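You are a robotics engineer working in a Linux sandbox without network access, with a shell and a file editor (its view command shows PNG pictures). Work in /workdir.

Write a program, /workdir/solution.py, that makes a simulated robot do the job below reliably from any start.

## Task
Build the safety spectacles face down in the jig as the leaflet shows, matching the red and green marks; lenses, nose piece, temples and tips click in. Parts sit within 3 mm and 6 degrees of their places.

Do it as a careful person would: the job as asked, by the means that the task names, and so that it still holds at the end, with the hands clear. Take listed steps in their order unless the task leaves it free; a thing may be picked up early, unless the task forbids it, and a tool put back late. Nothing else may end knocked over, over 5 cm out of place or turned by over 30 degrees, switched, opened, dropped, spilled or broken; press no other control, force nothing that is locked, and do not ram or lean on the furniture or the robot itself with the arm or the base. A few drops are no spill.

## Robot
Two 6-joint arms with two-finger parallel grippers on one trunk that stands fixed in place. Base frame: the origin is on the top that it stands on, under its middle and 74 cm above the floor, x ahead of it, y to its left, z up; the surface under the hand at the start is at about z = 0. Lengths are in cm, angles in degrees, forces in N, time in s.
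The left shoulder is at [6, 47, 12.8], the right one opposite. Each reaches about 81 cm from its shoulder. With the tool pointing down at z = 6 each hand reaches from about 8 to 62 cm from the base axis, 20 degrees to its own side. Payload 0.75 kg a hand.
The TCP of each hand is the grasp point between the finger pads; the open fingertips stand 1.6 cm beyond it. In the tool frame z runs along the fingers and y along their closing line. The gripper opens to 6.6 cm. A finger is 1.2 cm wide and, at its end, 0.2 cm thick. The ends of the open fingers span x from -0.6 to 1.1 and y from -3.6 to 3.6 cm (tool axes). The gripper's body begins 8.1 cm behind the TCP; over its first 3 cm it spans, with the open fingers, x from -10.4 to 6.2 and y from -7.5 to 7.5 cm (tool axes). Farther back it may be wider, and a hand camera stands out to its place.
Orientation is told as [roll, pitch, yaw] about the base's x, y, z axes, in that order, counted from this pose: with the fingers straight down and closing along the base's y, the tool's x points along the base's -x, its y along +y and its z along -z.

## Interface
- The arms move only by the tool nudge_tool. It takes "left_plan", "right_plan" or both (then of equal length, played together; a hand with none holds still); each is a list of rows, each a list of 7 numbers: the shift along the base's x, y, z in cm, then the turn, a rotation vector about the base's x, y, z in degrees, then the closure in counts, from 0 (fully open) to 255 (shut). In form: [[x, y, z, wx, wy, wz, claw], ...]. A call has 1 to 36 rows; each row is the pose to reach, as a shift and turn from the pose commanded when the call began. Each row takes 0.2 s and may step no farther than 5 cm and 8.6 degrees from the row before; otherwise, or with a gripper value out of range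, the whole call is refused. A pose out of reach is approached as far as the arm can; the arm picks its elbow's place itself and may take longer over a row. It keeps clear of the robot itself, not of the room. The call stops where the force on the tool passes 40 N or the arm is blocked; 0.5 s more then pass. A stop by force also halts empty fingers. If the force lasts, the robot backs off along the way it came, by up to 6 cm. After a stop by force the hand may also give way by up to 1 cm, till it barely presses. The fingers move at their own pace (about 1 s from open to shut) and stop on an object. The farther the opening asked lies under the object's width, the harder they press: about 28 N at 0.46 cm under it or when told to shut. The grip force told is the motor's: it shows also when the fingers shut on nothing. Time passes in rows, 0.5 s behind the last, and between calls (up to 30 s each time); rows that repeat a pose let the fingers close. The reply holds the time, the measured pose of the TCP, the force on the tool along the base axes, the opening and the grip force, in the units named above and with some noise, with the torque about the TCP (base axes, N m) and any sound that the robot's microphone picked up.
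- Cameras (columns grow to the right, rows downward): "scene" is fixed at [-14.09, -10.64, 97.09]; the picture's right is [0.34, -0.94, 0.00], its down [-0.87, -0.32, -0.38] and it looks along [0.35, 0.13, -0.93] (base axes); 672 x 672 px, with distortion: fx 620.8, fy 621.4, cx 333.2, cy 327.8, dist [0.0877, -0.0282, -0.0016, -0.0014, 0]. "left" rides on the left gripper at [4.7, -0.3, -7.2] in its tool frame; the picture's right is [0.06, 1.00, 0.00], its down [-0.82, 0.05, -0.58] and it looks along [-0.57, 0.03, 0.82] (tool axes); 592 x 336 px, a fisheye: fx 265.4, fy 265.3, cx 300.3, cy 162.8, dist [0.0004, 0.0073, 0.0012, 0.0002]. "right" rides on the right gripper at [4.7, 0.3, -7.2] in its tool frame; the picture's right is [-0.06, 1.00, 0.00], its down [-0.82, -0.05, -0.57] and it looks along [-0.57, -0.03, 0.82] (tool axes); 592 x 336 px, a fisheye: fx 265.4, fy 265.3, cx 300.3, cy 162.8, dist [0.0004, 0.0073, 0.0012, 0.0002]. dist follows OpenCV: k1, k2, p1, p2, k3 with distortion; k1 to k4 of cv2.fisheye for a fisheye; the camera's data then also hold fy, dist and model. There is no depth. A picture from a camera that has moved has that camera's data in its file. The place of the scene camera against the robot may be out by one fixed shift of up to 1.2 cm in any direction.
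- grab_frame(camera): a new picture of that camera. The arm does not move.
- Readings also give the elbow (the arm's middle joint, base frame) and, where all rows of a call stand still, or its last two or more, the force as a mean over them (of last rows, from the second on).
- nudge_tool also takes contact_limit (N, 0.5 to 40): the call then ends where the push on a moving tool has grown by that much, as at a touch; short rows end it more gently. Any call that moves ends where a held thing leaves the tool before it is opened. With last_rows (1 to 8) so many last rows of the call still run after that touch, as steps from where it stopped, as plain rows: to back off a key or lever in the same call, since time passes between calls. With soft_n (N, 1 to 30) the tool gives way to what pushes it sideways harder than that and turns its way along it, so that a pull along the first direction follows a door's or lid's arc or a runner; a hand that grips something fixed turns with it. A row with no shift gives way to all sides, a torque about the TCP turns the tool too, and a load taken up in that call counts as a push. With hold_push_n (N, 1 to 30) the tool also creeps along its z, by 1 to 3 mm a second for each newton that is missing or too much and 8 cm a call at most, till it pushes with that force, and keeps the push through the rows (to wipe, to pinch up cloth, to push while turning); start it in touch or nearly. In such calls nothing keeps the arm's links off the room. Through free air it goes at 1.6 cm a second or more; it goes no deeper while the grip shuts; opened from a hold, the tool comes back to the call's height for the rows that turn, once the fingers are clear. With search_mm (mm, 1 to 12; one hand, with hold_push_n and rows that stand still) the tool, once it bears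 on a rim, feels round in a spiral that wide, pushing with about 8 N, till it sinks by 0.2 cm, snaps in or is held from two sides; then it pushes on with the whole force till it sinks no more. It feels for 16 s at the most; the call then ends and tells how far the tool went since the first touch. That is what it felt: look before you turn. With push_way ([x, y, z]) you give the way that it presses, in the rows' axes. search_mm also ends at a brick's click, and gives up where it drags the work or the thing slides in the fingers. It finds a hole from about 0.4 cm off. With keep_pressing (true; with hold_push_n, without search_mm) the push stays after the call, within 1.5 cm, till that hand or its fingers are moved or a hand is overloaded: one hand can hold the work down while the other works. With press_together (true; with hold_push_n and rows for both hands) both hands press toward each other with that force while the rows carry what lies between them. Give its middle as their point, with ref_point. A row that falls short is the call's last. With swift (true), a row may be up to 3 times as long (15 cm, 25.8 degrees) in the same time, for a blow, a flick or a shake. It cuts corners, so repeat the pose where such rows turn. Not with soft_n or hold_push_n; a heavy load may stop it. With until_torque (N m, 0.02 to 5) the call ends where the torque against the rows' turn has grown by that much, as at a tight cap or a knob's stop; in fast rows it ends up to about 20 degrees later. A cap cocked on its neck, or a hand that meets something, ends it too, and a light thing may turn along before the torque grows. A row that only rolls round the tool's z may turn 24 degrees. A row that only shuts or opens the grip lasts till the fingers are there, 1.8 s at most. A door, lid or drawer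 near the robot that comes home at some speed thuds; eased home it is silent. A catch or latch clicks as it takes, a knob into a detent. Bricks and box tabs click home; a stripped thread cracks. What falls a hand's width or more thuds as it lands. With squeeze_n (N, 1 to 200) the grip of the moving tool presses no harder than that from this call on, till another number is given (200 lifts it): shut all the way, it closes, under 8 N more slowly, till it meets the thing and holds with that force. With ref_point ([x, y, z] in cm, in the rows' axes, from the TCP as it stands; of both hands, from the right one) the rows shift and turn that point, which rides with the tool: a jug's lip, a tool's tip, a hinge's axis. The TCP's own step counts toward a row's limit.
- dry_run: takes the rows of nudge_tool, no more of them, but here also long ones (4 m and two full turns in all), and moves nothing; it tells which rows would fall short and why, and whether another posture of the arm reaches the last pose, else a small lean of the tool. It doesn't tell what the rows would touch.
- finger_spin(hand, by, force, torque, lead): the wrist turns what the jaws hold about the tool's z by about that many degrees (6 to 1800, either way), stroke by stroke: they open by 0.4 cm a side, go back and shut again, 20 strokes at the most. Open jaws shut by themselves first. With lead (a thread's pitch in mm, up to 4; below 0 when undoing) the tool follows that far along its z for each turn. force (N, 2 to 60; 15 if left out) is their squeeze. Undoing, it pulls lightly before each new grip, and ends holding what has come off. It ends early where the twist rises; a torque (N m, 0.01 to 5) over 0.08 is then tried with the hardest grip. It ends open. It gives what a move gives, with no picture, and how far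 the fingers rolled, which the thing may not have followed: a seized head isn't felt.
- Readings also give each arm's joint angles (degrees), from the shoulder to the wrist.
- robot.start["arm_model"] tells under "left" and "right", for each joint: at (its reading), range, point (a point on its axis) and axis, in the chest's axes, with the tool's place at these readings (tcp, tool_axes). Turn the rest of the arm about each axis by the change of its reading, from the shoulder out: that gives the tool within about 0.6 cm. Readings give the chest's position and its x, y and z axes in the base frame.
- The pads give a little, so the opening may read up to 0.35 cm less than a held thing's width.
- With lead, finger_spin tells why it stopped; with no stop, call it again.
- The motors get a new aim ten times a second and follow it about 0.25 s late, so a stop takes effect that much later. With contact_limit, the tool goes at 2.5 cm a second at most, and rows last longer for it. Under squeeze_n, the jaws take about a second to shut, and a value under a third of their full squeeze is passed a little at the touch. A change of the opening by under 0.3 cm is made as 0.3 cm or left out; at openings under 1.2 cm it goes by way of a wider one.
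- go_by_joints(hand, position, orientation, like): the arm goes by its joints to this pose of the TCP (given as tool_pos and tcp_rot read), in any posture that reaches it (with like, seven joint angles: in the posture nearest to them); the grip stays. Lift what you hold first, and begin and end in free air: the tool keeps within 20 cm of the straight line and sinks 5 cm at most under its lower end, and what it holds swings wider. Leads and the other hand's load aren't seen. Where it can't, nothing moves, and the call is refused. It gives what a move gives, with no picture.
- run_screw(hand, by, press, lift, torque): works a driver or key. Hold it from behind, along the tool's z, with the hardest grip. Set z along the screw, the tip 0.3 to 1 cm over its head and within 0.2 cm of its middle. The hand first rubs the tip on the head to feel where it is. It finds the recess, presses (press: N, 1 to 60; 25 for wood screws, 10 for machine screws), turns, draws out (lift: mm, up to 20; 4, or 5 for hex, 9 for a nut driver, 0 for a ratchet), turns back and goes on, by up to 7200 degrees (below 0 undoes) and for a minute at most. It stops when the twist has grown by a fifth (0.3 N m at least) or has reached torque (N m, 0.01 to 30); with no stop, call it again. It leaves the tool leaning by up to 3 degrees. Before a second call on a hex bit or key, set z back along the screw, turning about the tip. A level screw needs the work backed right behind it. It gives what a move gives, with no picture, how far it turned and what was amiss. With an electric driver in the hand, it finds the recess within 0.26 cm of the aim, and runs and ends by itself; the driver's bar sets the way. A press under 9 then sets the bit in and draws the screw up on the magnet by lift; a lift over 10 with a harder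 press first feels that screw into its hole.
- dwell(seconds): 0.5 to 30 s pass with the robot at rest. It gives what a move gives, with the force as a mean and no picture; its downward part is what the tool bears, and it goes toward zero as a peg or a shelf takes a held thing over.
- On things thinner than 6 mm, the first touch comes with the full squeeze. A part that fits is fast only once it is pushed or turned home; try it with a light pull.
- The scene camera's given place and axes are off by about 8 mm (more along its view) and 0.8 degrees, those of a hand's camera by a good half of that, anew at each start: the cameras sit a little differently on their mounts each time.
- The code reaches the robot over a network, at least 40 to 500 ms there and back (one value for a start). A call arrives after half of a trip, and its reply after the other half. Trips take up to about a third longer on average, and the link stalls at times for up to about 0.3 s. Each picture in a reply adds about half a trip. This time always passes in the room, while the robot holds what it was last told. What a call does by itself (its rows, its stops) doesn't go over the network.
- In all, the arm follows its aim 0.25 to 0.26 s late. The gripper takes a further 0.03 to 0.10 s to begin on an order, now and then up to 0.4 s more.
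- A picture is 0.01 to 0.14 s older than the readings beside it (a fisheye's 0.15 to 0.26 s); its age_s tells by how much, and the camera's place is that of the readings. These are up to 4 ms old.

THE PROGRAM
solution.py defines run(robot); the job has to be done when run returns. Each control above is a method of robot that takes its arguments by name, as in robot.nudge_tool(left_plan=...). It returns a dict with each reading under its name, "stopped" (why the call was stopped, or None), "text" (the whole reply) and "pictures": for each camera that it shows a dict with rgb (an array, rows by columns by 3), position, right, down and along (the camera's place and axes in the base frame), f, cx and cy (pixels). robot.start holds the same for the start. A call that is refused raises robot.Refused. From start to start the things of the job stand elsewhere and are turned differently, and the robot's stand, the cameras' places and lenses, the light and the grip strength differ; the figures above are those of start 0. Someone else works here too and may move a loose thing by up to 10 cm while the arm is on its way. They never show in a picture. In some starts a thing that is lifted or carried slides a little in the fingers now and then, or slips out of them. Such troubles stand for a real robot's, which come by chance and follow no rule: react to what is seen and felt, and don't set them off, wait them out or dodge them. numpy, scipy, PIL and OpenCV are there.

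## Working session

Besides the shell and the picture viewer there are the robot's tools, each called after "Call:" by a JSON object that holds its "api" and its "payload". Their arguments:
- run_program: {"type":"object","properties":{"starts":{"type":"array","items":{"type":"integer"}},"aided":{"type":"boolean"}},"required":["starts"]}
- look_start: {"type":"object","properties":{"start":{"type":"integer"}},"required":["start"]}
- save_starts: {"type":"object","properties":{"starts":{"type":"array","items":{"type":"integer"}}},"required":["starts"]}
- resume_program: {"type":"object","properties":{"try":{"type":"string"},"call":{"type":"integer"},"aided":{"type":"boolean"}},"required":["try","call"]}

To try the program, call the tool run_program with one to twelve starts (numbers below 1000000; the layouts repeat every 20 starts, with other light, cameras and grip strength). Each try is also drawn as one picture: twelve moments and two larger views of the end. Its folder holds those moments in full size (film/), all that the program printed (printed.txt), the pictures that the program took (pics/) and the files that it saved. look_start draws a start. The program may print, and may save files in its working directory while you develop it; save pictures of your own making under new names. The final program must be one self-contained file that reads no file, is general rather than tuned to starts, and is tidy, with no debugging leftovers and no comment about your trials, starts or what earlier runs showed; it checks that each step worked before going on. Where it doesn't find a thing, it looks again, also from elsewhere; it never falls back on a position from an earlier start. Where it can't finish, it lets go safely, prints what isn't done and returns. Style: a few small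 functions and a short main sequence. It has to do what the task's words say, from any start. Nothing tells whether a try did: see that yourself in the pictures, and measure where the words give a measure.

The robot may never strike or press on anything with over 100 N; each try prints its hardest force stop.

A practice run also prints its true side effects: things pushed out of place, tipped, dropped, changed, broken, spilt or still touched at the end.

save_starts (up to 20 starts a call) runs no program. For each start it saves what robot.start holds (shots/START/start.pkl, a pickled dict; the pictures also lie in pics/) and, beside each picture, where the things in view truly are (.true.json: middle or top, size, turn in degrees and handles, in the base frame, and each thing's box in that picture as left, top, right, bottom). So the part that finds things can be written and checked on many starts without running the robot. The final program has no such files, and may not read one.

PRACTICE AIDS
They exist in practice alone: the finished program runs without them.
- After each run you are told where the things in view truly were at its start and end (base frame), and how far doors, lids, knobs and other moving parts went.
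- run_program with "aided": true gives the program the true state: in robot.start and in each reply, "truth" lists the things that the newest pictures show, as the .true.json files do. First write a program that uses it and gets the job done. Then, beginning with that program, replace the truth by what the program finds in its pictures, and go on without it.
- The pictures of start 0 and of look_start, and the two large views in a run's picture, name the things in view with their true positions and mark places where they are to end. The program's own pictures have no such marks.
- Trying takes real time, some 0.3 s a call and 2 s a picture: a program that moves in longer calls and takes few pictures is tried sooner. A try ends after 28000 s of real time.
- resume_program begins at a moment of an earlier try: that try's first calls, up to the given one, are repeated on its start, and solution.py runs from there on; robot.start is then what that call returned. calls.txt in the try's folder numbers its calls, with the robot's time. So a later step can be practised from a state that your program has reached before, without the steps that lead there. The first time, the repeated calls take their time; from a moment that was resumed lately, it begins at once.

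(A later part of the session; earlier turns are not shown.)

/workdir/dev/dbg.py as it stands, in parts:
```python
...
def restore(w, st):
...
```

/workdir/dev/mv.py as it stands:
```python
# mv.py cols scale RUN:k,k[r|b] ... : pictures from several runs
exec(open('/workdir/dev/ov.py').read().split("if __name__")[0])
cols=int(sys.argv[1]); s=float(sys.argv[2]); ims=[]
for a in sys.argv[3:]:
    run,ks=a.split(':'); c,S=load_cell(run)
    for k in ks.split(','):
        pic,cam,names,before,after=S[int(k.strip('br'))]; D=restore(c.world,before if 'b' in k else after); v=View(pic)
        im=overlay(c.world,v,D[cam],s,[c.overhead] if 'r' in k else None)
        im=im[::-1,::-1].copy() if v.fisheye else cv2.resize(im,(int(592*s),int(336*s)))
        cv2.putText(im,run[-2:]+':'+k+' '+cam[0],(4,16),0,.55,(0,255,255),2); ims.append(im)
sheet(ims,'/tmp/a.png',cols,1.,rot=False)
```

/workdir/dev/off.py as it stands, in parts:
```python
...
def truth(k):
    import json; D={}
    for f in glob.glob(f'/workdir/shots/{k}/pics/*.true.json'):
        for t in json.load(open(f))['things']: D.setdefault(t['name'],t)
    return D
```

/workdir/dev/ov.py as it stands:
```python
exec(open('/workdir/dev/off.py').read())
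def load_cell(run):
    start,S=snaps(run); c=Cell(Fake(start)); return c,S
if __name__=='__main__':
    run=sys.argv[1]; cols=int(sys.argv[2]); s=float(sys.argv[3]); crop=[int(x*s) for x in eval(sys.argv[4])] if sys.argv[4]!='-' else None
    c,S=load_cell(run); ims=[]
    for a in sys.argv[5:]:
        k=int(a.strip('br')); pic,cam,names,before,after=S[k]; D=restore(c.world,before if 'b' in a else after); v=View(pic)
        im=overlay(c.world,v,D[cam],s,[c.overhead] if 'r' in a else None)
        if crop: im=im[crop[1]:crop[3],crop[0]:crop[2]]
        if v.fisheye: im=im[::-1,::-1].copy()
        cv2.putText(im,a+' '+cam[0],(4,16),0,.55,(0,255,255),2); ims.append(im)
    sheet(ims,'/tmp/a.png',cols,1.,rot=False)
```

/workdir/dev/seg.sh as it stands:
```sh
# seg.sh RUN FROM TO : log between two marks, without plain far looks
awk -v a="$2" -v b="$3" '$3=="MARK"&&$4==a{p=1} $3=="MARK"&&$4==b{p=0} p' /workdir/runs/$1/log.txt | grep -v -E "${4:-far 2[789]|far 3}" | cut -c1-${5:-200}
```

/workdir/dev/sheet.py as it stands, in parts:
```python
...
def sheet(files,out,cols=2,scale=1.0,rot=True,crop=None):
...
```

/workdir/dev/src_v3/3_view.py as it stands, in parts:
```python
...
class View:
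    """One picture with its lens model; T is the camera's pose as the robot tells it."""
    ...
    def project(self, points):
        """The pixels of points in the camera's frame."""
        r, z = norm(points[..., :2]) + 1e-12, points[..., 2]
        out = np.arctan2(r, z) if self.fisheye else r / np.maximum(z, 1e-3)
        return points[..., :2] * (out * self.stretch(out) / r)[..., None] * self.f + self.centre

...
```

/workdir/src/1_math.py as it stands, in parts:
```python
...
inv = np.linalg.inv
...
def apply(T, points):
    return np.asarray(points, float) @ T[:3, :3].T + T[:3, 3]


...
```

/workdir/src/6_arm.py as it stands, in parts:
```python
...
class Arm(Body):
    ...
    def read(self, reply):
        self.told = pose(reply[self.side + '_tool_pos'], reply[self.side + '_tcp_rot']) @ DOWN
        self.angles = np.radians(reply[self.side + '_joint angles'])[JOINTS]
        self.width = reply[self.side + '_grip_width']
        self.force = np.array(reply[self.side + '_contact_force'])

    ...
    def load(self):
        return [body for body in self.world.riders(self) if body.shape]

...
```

View /tmp/a.png

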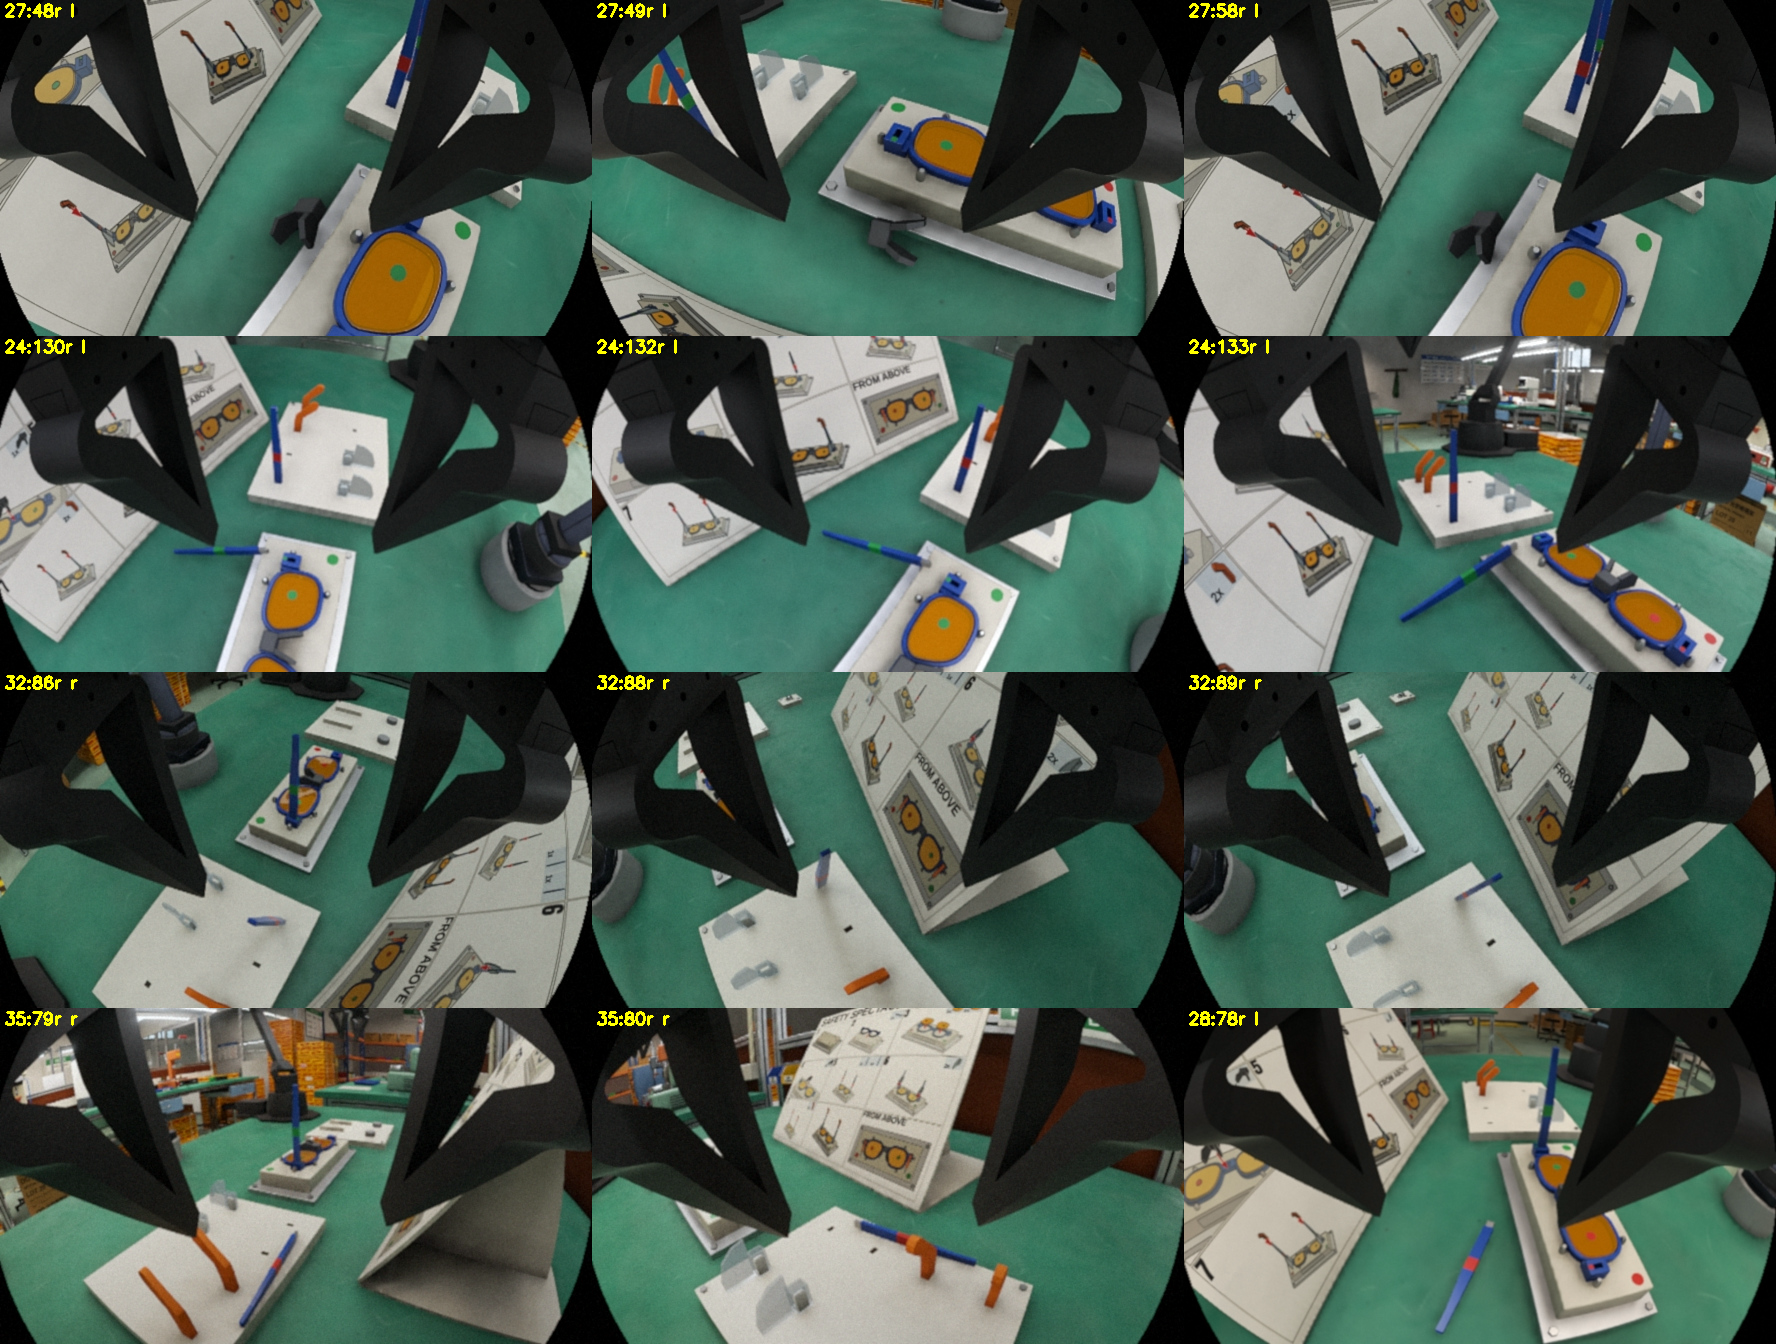

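```bash
cd /workdir; for s in 39:gretem1:gretem3 40:redtem1:redtem3 27:redshi1:redshi4 22:redshi0:redshi4; do IFS=: read a b c <<<"$s"; echo == $a; sh dev/seg.sh 031_start$a $b $c "far 2[789]|face|END|recover|sink|examine False| look .* s " 230 | sed -e 's/  */ /g' -e 's/\[ /[/g' | cut -c1-190 | head -32; done
```

```text
== 39
 427 711 MARK gretem1
 431 718 look 71 r 0.6s ben:0.98 fra:0.93 grelen:0.58 greshi:0.45 redshi:0.47 
 434 727 look 72 r 0.7s ben:0.95 fra:0.95 greshi:0.56 
 437 738 look 73 r 0.4s ben:0.90 fra:0.93 
 437 738 recognise [25.02 -16.52 1.7 137.61 -45.66 44.65] 0.34 gretem [0.64 -2.77 6.27 0.67 -2.49 -3.18] (err [6.39 2.75 15. ] tilt 90 yaw 5.0 z 0.2)
 444 766 look 75 r 0.5s ben:0.97 fra:0.95 
 447 778 look 76 r 0.6s ben:0.94 fra:0.91 
 447 778 recognise [20.18 -16.24 4.35 -165.63 -30.68 -9.49] 0.75 gretem [0.64 -2.78 6.27 0.67 -2.5 -3.18] (err [6.39 2.75 14.99] tilt 90 yaw 5.0 z 0.2)
 447 778 look 77 r 0.1s gretem:0.56 
 447 778 examine True gretem [-12.15 -5.47 1.49 -167.19 -34.66 -7.86] (err [-2.92 0.94 0.11] tilt 90 yaw 5.0 z 0.2) [22.87 -15.54 0.54]
 452 803 look 78 r 1.1s ben:0.72 gretem:0.06 gretip:0.58 |gretem moved [-0.82 -0.45 0.44 -1.05 1.28 -3.44]
 452 803 take TROUBLE it is not where it was
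 452 803 TROUBLE green temple it is not where it was
 452 803 MARK gretem2
 456 813 look 79 r 0.6s ben:0.99 fra:0.96 
 462 831 look 81 r 0.5s ben:0.97 fra:0.94 
 465 843 look 82 r 0.6s ben:0.95 fra:0.97 
 465 843 recognise [20.26 -16.16 4.07 165.35 32.13 169.35] 0.79 gretem [-11.41 -5.85 1.63 169.14 34.12 176.03] (err [-2.27 0.59 0.2 ] tilt 90 yaw 5.0 z 0.2)
 465 843 look 83 r 0.1s gretem:0.57 
 465 843 examine True gretem [-11.89 -5.45 1.29 167.43 34.65 171.97] (err [-2.66 0.93 -0.09] tilt 90 yaw 5.0 z 0.2) [22.88 -15.52 0.54]
 470 863 look 84 r 1.2s ben:0.77 gretem:0.10 gretip:0.56 |gretem moved [0.8 0.34 -0.05 0.82 -3.17 -1.67]
 470 863 take TROUBLE it is not where it was
 470 863 TROUBLE green temple it is not where it was
== 40
 468 817 MARK redtem1
 472 825 look 84 r 0.5s ben:0.98 fra:0.96 
 477 841 look 86 r 0.7s ben:0.98 fra:0.57 grelen:0.49 greshi:0.56 redshi:0.45 gretip:0.54 
 480 850 look 87 r 0.7s ben:0.95 fra:0.90 greshi:0.56 redshi:0.32 
 480 850 recognise [23.92 -28.63 5.98 -177.43 -37.47 54.65] 0.80 redtem [3.61 -22.38 12.61 5.73 -0.83 -2.48] (err [3.04 9.69 19.62] tilt 90 yaw 146.0 z 1.9)
 480 850 look 88 r 0.1s redtem:0.74 
 480 850 examine True redtem [-2.19 -37.2 3.63 -175.17 -29.83 53.05] (err [-1.34 -2.09 0.22] tilt 90 yaw 146.0 z 1.9) [26.16 -24.93 2.03]
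 485 871 look 89 r 1.6s ben:1.00 redtem:0.01 |redtem moved [-1.15 0.08 2.86 0.25 -4.9 -1.94]
 485 871 take TROUBLE it is not where it was
 485 871 TROUBLE red temple it is not where it was
 485 871 MARK redtem2
 489 883 look 90 r 0.6s ben:0.99 fra:0.78 grelen:0.44 greshi:0.52 redshi:0.53 gretip:0.59 
 492 892 look 91 r 0.7s ben:0.97 fra:0.88 greshi:0.55 redshi:0.38 
 492 892 recognise [27.1 -23.18 -2.36 12.91 -34.59 38.71] 0.72 redtem [-0.98 -34.97 1.81 175.91 34.74 -125.12] (err [0.08 0.48 -1.35] tilt 90 yaw 146.0 z 1.9)
 492 892 look 92 r 0.1s redtem:0.77 
 492 892 examine True redtem [0.72 -32.12 -5.31 10.73 -33.04 40.54] (err [-1.33 -2.26 0.75] tilt 90 yaw 146.0 z 1.9) [25.8 -25.68 3. ]
 496 906 look 93 r 0.6s ben:0.99 redtem:0.00 redshi:0.45 |redtem moved [-1.34 -0.24 1.63 0.79 2.24 0.96]
 496 906 take TROUBLE it is not where it was
 496 906 TROUBLE red temple it is not where it was
== 27
 615 1218 MARK redshi1
 619 1227 look 123 r 0.6s ben:0.93 fra:0.98 greshi:0.58 
 621 1235 look 124 r 0.6s ben:0.85 fra:0.94 
 624 1244 look 125 r 0.7s ben:0.89 fra:0.93 
 624 1244 recognise [26.5 -7.27 0.14 1.59 6.15 3.38] 0.76 redshi [-3.28 -20.76 11.53 7.58 3.96 4.75] (err [-3.01 -6.53 11.72] tilt 2 yaw -86.0 z 5.9)
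 624 1244 look 126 r 0.2s redshi:0.96 
 624 1244 examine True redshi [-5.23 -21.47 -4.04 0.9 0.05 3.63] (err [-0.09 -0.04 0.2 ] tilt 0 yaw -87.0 z 1.8) [28.69 -6.47 3. ]
 632 1277 look 127 l 0.7s ben:0.96 redshi:0.96 |redshi moved [0.12 -0.19 -0.43 -5.28 -1.98 -0.38]
 636 1281 look 128 l 0.2s ben:0.88 redshi:0.95 |redshi moved [-0.01 -0.02 0.24 -0.51 -0.1 0.16]
 640 1285 go False 4 [-0.52 0.03 -1.71 0.37 1.97 -0.51] [-2. 5. -2.]
 645 1292 take TROUBLE the fingers missed it
 645 1292 TROUBLE red side shield the fingers missed it
 645 1292 MARK redshi2
 649 1297 look 129 l 0.4s ben:0.96 fra:1.00 redshi:0.73 |redshi moved [0.3 0.26 -0.4 -5.95 -2.35 1.78]
 652 1299 look 130 l 0.5s ben:0.88 redshi:0.26 |redshi moved [-0. -0.16 0.24 -0.18 -0.21 0.07]
 652 1299 take TROUBLE it is not where it was
 652 1299 TROUBLE red side shield it is not where it was
 652 1299 MARK redshi3
 659 1324 look 131 r 0.6s ben:0.85 fra:0.80 
 662 1337 look 132 r 0.4s ben:0.84 fra:0.93 
 662 1337 recognise [24.98 -7.75 -0.91 2.07 1.01 -171.89] 0.55 redshi [-4.74 -21.38 -4.47 -10.97 -4.25 5.39] (err [-0.15 0.85 -0.27] tilt 30 yaw -83.0 z 1.7)
 669 1366 look 134 r 0.5s ben:0.82 fra:0.85 
 672 1378 look 135 r 0.4s ben:0.85 fra:0.88 
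 672 1378 recognise [27.81 -7.23 -0.08 -29.99 -45.37 38.87] 0.54 redshi [-4.73 -21.39 -4.47 -10.97 -4.24 5.4 ] (err [-0.15 0.85 -0.27] tilt 30 yaw -83.0 z 1.7)
 677 1400 look 136 r 0.0s 
 683 1421 look 137 l 0.6s ben:0.98 
 686 1432 look 138 l 0.8s ben:0.95 fra:0.98 
 686 1432 recognise [25.73 35.14 0.36 25.05 -29.68 165.98] 0.50 redshi [-4.74 -21.38 -4.47 -10.97 -4.24 5.39] (err [-0.15 0.85 -0.27] tilt 30 yaw -83.0 z 1.7)
 691 1452 look 139 r 0.6s ben:0.99 fra:0.85 redlen:0.33 grelen:0.15 greshi:0.54 
 693 1458 look 140 r 0.5s ben:0.90 fra:0.82 redlen:0.25 greshi:0.57 
 695 1464 look 141 r 0.7s ben:0.83 fra:0.97 
 695 1464 recognise [26.82 -6.86 0.4 33.1 2.29 9.8 ] 0.67 redshi [-4.73 -21.38 -4.47 -10.96 -4.22 5.41] (err [-0.16 0.85 -0.27] tilt 30 yaw -83.0 z 1.7)
== 22
 589 1125 MARK redshi0
 596 1148 look 108 r 1.4s ben:0.70 fra:0.49 greshi:0.47 redshi:0.31 |redshi moved [-0.02 0.06 -0.01 -0.13 0.07 -0.07]
 596 1148 take TROUBLE it is not where it was
 596 1148 TROUBLE red side shield it is not where it was
 596 1148 MARK redshi1
 600 1162 look 109 r 0.6s ben:0.84 greshi:0.00 
 603 1171 look 110 r 0.7s ben:0.82 fra:0.57 
 603 1171 recognise [28.63 -20.11 1.38 4.53 6.46 -0.03] 0.75 redshi [-3.35 -24.94 -2.78 -0.27 -1. -1.1 ] (err [0.08 -0.31 0.06] tilt 0 yaw -90.0 z 3.2)
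 603 1171 look 111 r 0.2s redshi:0.76 
 603 1171 examine True redshi [-3.1 -24.25 -2.78 3.95 1.51 0.06] (err [0.41 0.21 0.12] tilt 0 yaw -90.0 z 3.2) [28.74 -20.5 1.38]
 607 1185 look 112 r 1.7s ben:0.75 fra:0.41 greshi:0.28 redshi:0.61 |redshi moved [-0.21 -0.2 0.13 -0.64 0.1 1.18]
 609 1188 look 113 r 1.7s ben:0.77 fra:0.43 greshi:0.24 redshi:0.87 |redshi moved [-0.1 0.26 -0.34 1.43 0.35 -0.61]
 616 1197 go False 7 [-0.11 -0.07 -0.12 -0.18 0.14 0.31] [-6. -5. 6.]
 621 1201 look 114 r 0.8s ben:0.97 redtem:0.99 greshi:0.48 redshi:0.73 |redshi moved [-0.07 -0.1 0.07 -1.38 -2.66 1.04] |fra moved [-0.04 -0.03 0.06 0.02 -0.09 -0. ] |redtem moved [-0.05 -0.
 621 1201 take redshi [-3.16 -24.25 0.71 3.49 -1.15 1.63] (err [0.02 0.11 -0.16] tilt 0 yaw -90.0 z 6.9) inhand [-0.18 -0.17 -0.04 -1.73 -1.09 2.89] grip right direct w4.02 open 5.4 [-1.4 0.
 628 1228 look 115 r 0.2s ben:0.98 redtem:1.00 redshi:0.75 |redshi moved [-0.01 -0.06 -0.02 -1.97 0.17 -0.64] |fra moved [-0.05 -0.11 -0.03 0.01 0.21 0.07] |redtem moved [-0.06 -0.11 -0.03 0
 629 1228 look 116 l 1.7s ben:0.85 fra:0.86 redtem:0.98 greshi:0.48 redshi:0.59 |redshi moved [0.07 -0.13 0.1 1.45 0.16 0.45] |fra moved [0.05 -0.03 -0.03 0.16 0.06 0.09] |redtem moved [0.04
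 634 1235 DROP redshi [1.26 7.15 16.04]
 635 1238 hover TROUBLE dropped on purpose
 635 1238 TROUBLE red side shield dropped on purpose
 639 1242 MARK redshi2
 644 1258 look 117 l 0.7s ben:0.84 fra:0.88 
 647 1268 look 118 l 0.5s ben:0.91 fra:0.94 
 654 1294 look 120 l 0.6s ben:0.86 fra:0.88 
 657 1305 look 121 l 0.7s ben:0.93 
 657 1305 recognise [26.63 17.97 -0.05 29.86 -9.92 169.55] 0.59 redshi [0.08 -0.09 11.95 1.02 -0.3 -0.24] (err [5.61 -5.59 16.06] tilt 0 yaw 56.0 z 1.8)
 657 1305 look 122 l 0.0s redshi:0.82 
 657 1305 examine True redshi [-5.25 13.56 -3.57 32.98 -7.19 168.25] (err [3.07 8.65 0.04] tilt 0 yaw 56.0 z 1.8) [26.89 18.97 1.82]
 657 1305 take TROUBLE there is no room to grip it
 657 1305 TROUBLE red side shield there is no room to grip it
 657 1305 MARK redshi3
 660 1316 look 123 l 0.4s ben:0.86 fra:0.97 
```

```bash
cd /workdir; python dev/mv.py 3 1 031_start27:124r,125r,128,131r,132r,141r 031_start22:108,117r,118r,120r,121r,122
```

```text
(no output)
```

View /tmp/a.png

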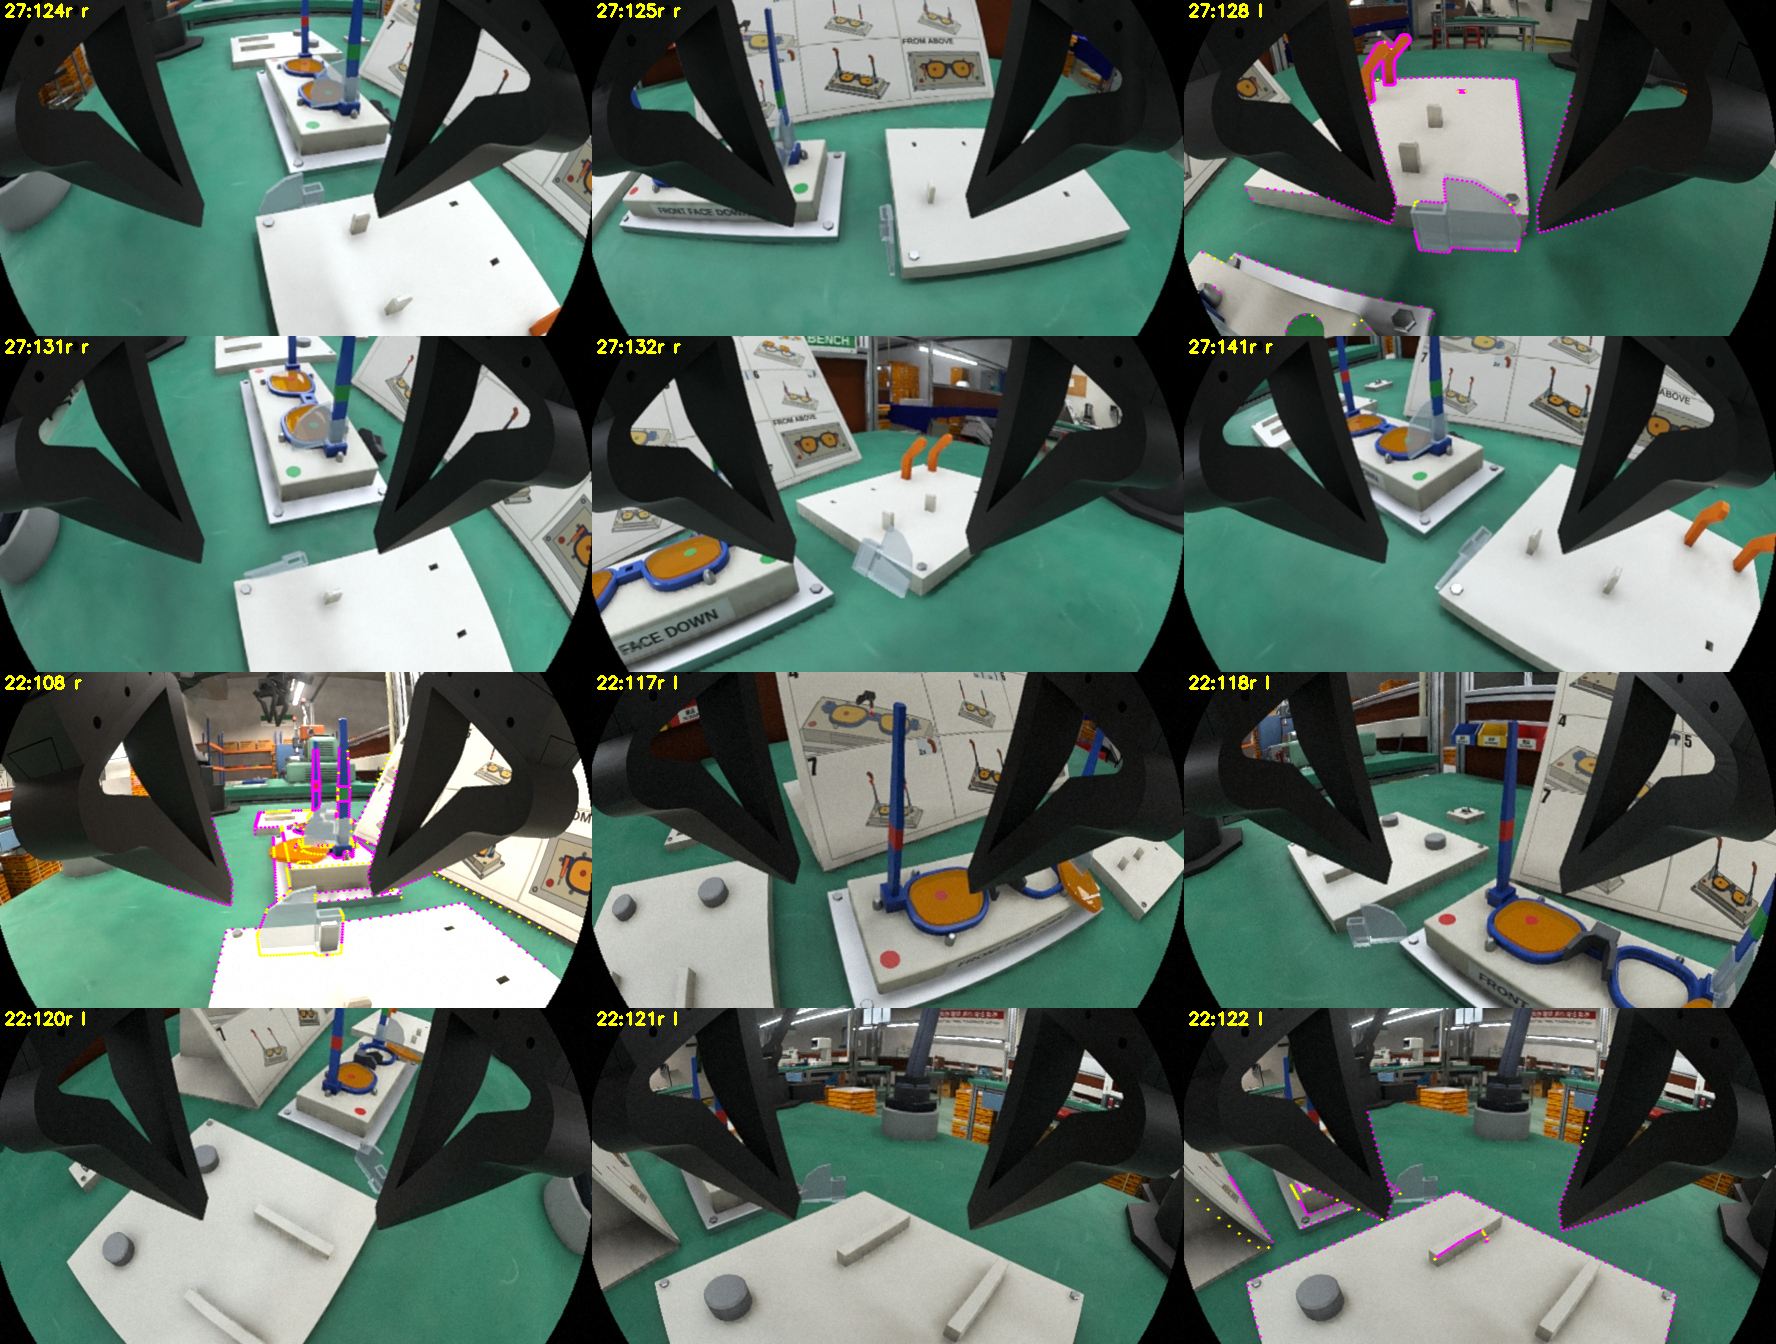

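```bash
cd /workdir; for d in runs/*; do [ -f $d/log.txt ] && awk -v d=$(basename $d) '$3=="MARK"{m=$4} /left the tool/&&$3=="!!"{print d, m, $2, substr($0,index($0,"stopped"),40)}' $d/log.txt; done; ls runs | cut -c1-3 | uniq -c | tr '\n' ' '; for r in 027 028 029 030 031; do ls -d runs/${r}_* | sed 's/.*start//' | tr '\n' ' '; echo; done; python - <<'E'
import pickle
H=pickle.load(open('/workdir/runs/031_start22/truth.pkl','rb'))
print(len(H)); 
for t in H[40][1]: print(t)
E
```

```text
023_start11 grelen0 238 stopped in row 1 (left hand): the held t
029_start2 fra0 44 stopped in row 5 (left hand): the held t
031_start21 redtip2 1622 stopped in row 8 (left hand): the held t
031_start22 grelen0 336 stopped in row 14 (left hand): the held 
031_start25 greshi1 865 stopped in row 13 (right hand): the held
031_start39 redlen0 177 stopped in row 18 (left hand): the held 
      1 002       1 003       1 004       2 005       1 006       2 007       2 008       1 009       1 010       1 011       1 012       1 013       1 014       1 015       1 016       1 017       1 018       1 019       1 020       9 021       3 022       4 023       2 024       1 025       2 026       2 027       2 028       3 029      12 030      12 031 0 2 
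0 2 
0 11 2 
0 1 10 12 13 15 19 3 4 6 7 9 
21 22 23 24 25 26 27 28 32 35 39 40 
985
{'name': 'frame front', 'centre': [31.1, -2.9, 5.0], 'size': [15.6, 4.8, 1.1], 'yaw': -90.0, 'tilt': 1, 'foot_top_z': [4.3, 5.7]}
{'name': 'side shield', 'centre': [27.1, -20.5, 3.2], 'size': [0.8, 4.0, 3.6], 'yaw': -90.0, 'tilt': 0, 'foot_top_z': [1.4, 5.0]}
{'name': 'side shield', 'centre': [27.1, -25.5, 3.2], 'size': [0.8, 4.0, 3.6], 'yaw': -90.0, 'tilt': 0, 'foot_top_z': [1.4, 5.0]}
{'name': 'red-dot lens', 'centre': [37.0, 27.0, 2.8], 'size': [4.9, 3.9, 0.5], 'yaw': -90.0, 'tilt': 0, 'foot_top_z': [2.6, 3.1]}
{'name': 'red-band temple', 'centre': [36.0, -20.5, 6.2], 'size': [0.4, 0.9, 11.2], 'yaw': -90.0, 'tilt': 0, 'foot_top_z': [0.6, 11.8]}
{'name': 'ear tip', 'centre': [34.9, -30.5, 4.0], 'size': [0.7, 3.0, 5.2], 'yaw': -90.0, 'tilt': 3, 'foot_top_z': [1.3, 6.7]}
{'name': 'green-dot lens', 'centre': [37.0, 18.8, 2.6], 'size': [4.9, 3.9, 0.5], 'yaw': -98.0, 'tilt': 27, 'foot_top_z': [1.1, 4.1]}
{'name': 'green-band temple', 'centre': [36.0, -25.5, 6.2], 'size': [0.4, 0.9, 11.2], 'yaw': -90.0, 'tilt': 0, 'foot_top_z': [0.6, 11.8]}
{'name': 'ear tip', 'centre': [34.9, -35.5, 4.0], 'size': [0.7, 3.0, 5.2], 'yaw': -90.0, 'tilt': 3, 'foot_top_z': [1.3, 6.7]}
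{'name': 'nose piece', 'centre': [42.7, -44.0, 0.8], 'size': [2.7, 3.0, 2.0], 'yaw': -57.0, 'tilt': 14, 'foot_top_z': [-0.5, 2.1]}
{'name': 'leaflet', 'centre': [52.0, -10.9, 13.3], 'size': [42.0, 19.3, 26.5], 'yaw': -79.0, 'tilt': 0, 'foot_top_z': [0.0, 26.5]}
{'name': 'steel test ball', 'centre': [49.0, 24.0, 1.2], 'size': [1.6, 1.6, 1.6], 'yaw': -90.0, 'tilt': 0, 'foot_top_z': [0.4, 2.0]}
```

```bash
cd /workdir; cat > dev/rc.py <<'E'
# rc.py RUN:k:x:y:z:half ... : top view at height z about bench point x,y with a 1 cm grid
exec(open('/workdir/dev/ov.py').read().split("if __name__")[0])
ims=[]
for a in sys.argv[1:]:
    run,k,x,y,z,h=a.split(':'); x,y,z,h=map(float,(x,y,z,h)); c,S=load_cell(run)
    pic,cam,names,before,after=S[int(k)]; D=restore(c.world,after); v=View(pic); n=560
    g=np.linspace(h,-h,n); X,Y=np.meshgrid(g,g,indexing='ij'); P=np.stack([X+x,Y+y,0*X+z],-1)
    uv=v.project(apply(inv(D[cam].T)@c.bench.T,P)).astype(np.float32)
    im=cv2.remap(np.ascontiguousarray(pic['rgb'][...,::-1]),uv,None,cv2.INTER_CUBIC)
    for t in range(-int(h),int(h)+1):
        p=int(round((h-t)/(2*h)*(n-1))); im[p,::4]=(0,0,255); im[::4,p]=(0,0,255)
        cv2.putText(im,'%g'%(x+t),(0,p),0,.35,(255,0,0),1); cv2.putText(im,'%g'%(y+t),(p,10),0,.35,(255,0,0),1)
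    ims.append(im)
sheet(ims,'/tmp/a.png',3,1.,rot=False)
E
python dev/rc.py 031_start22:120:-3:25:2.4:7 031_start22:121:-3:25:2.4:7 031_start21:23:-3:25:2.4:7 031_start27:124:-2:-20:1.43:5  031_start27:125:-2:-20:1.43:5 031_start27:141:-2:-20:1.43:5
```

```text
(no output)
```

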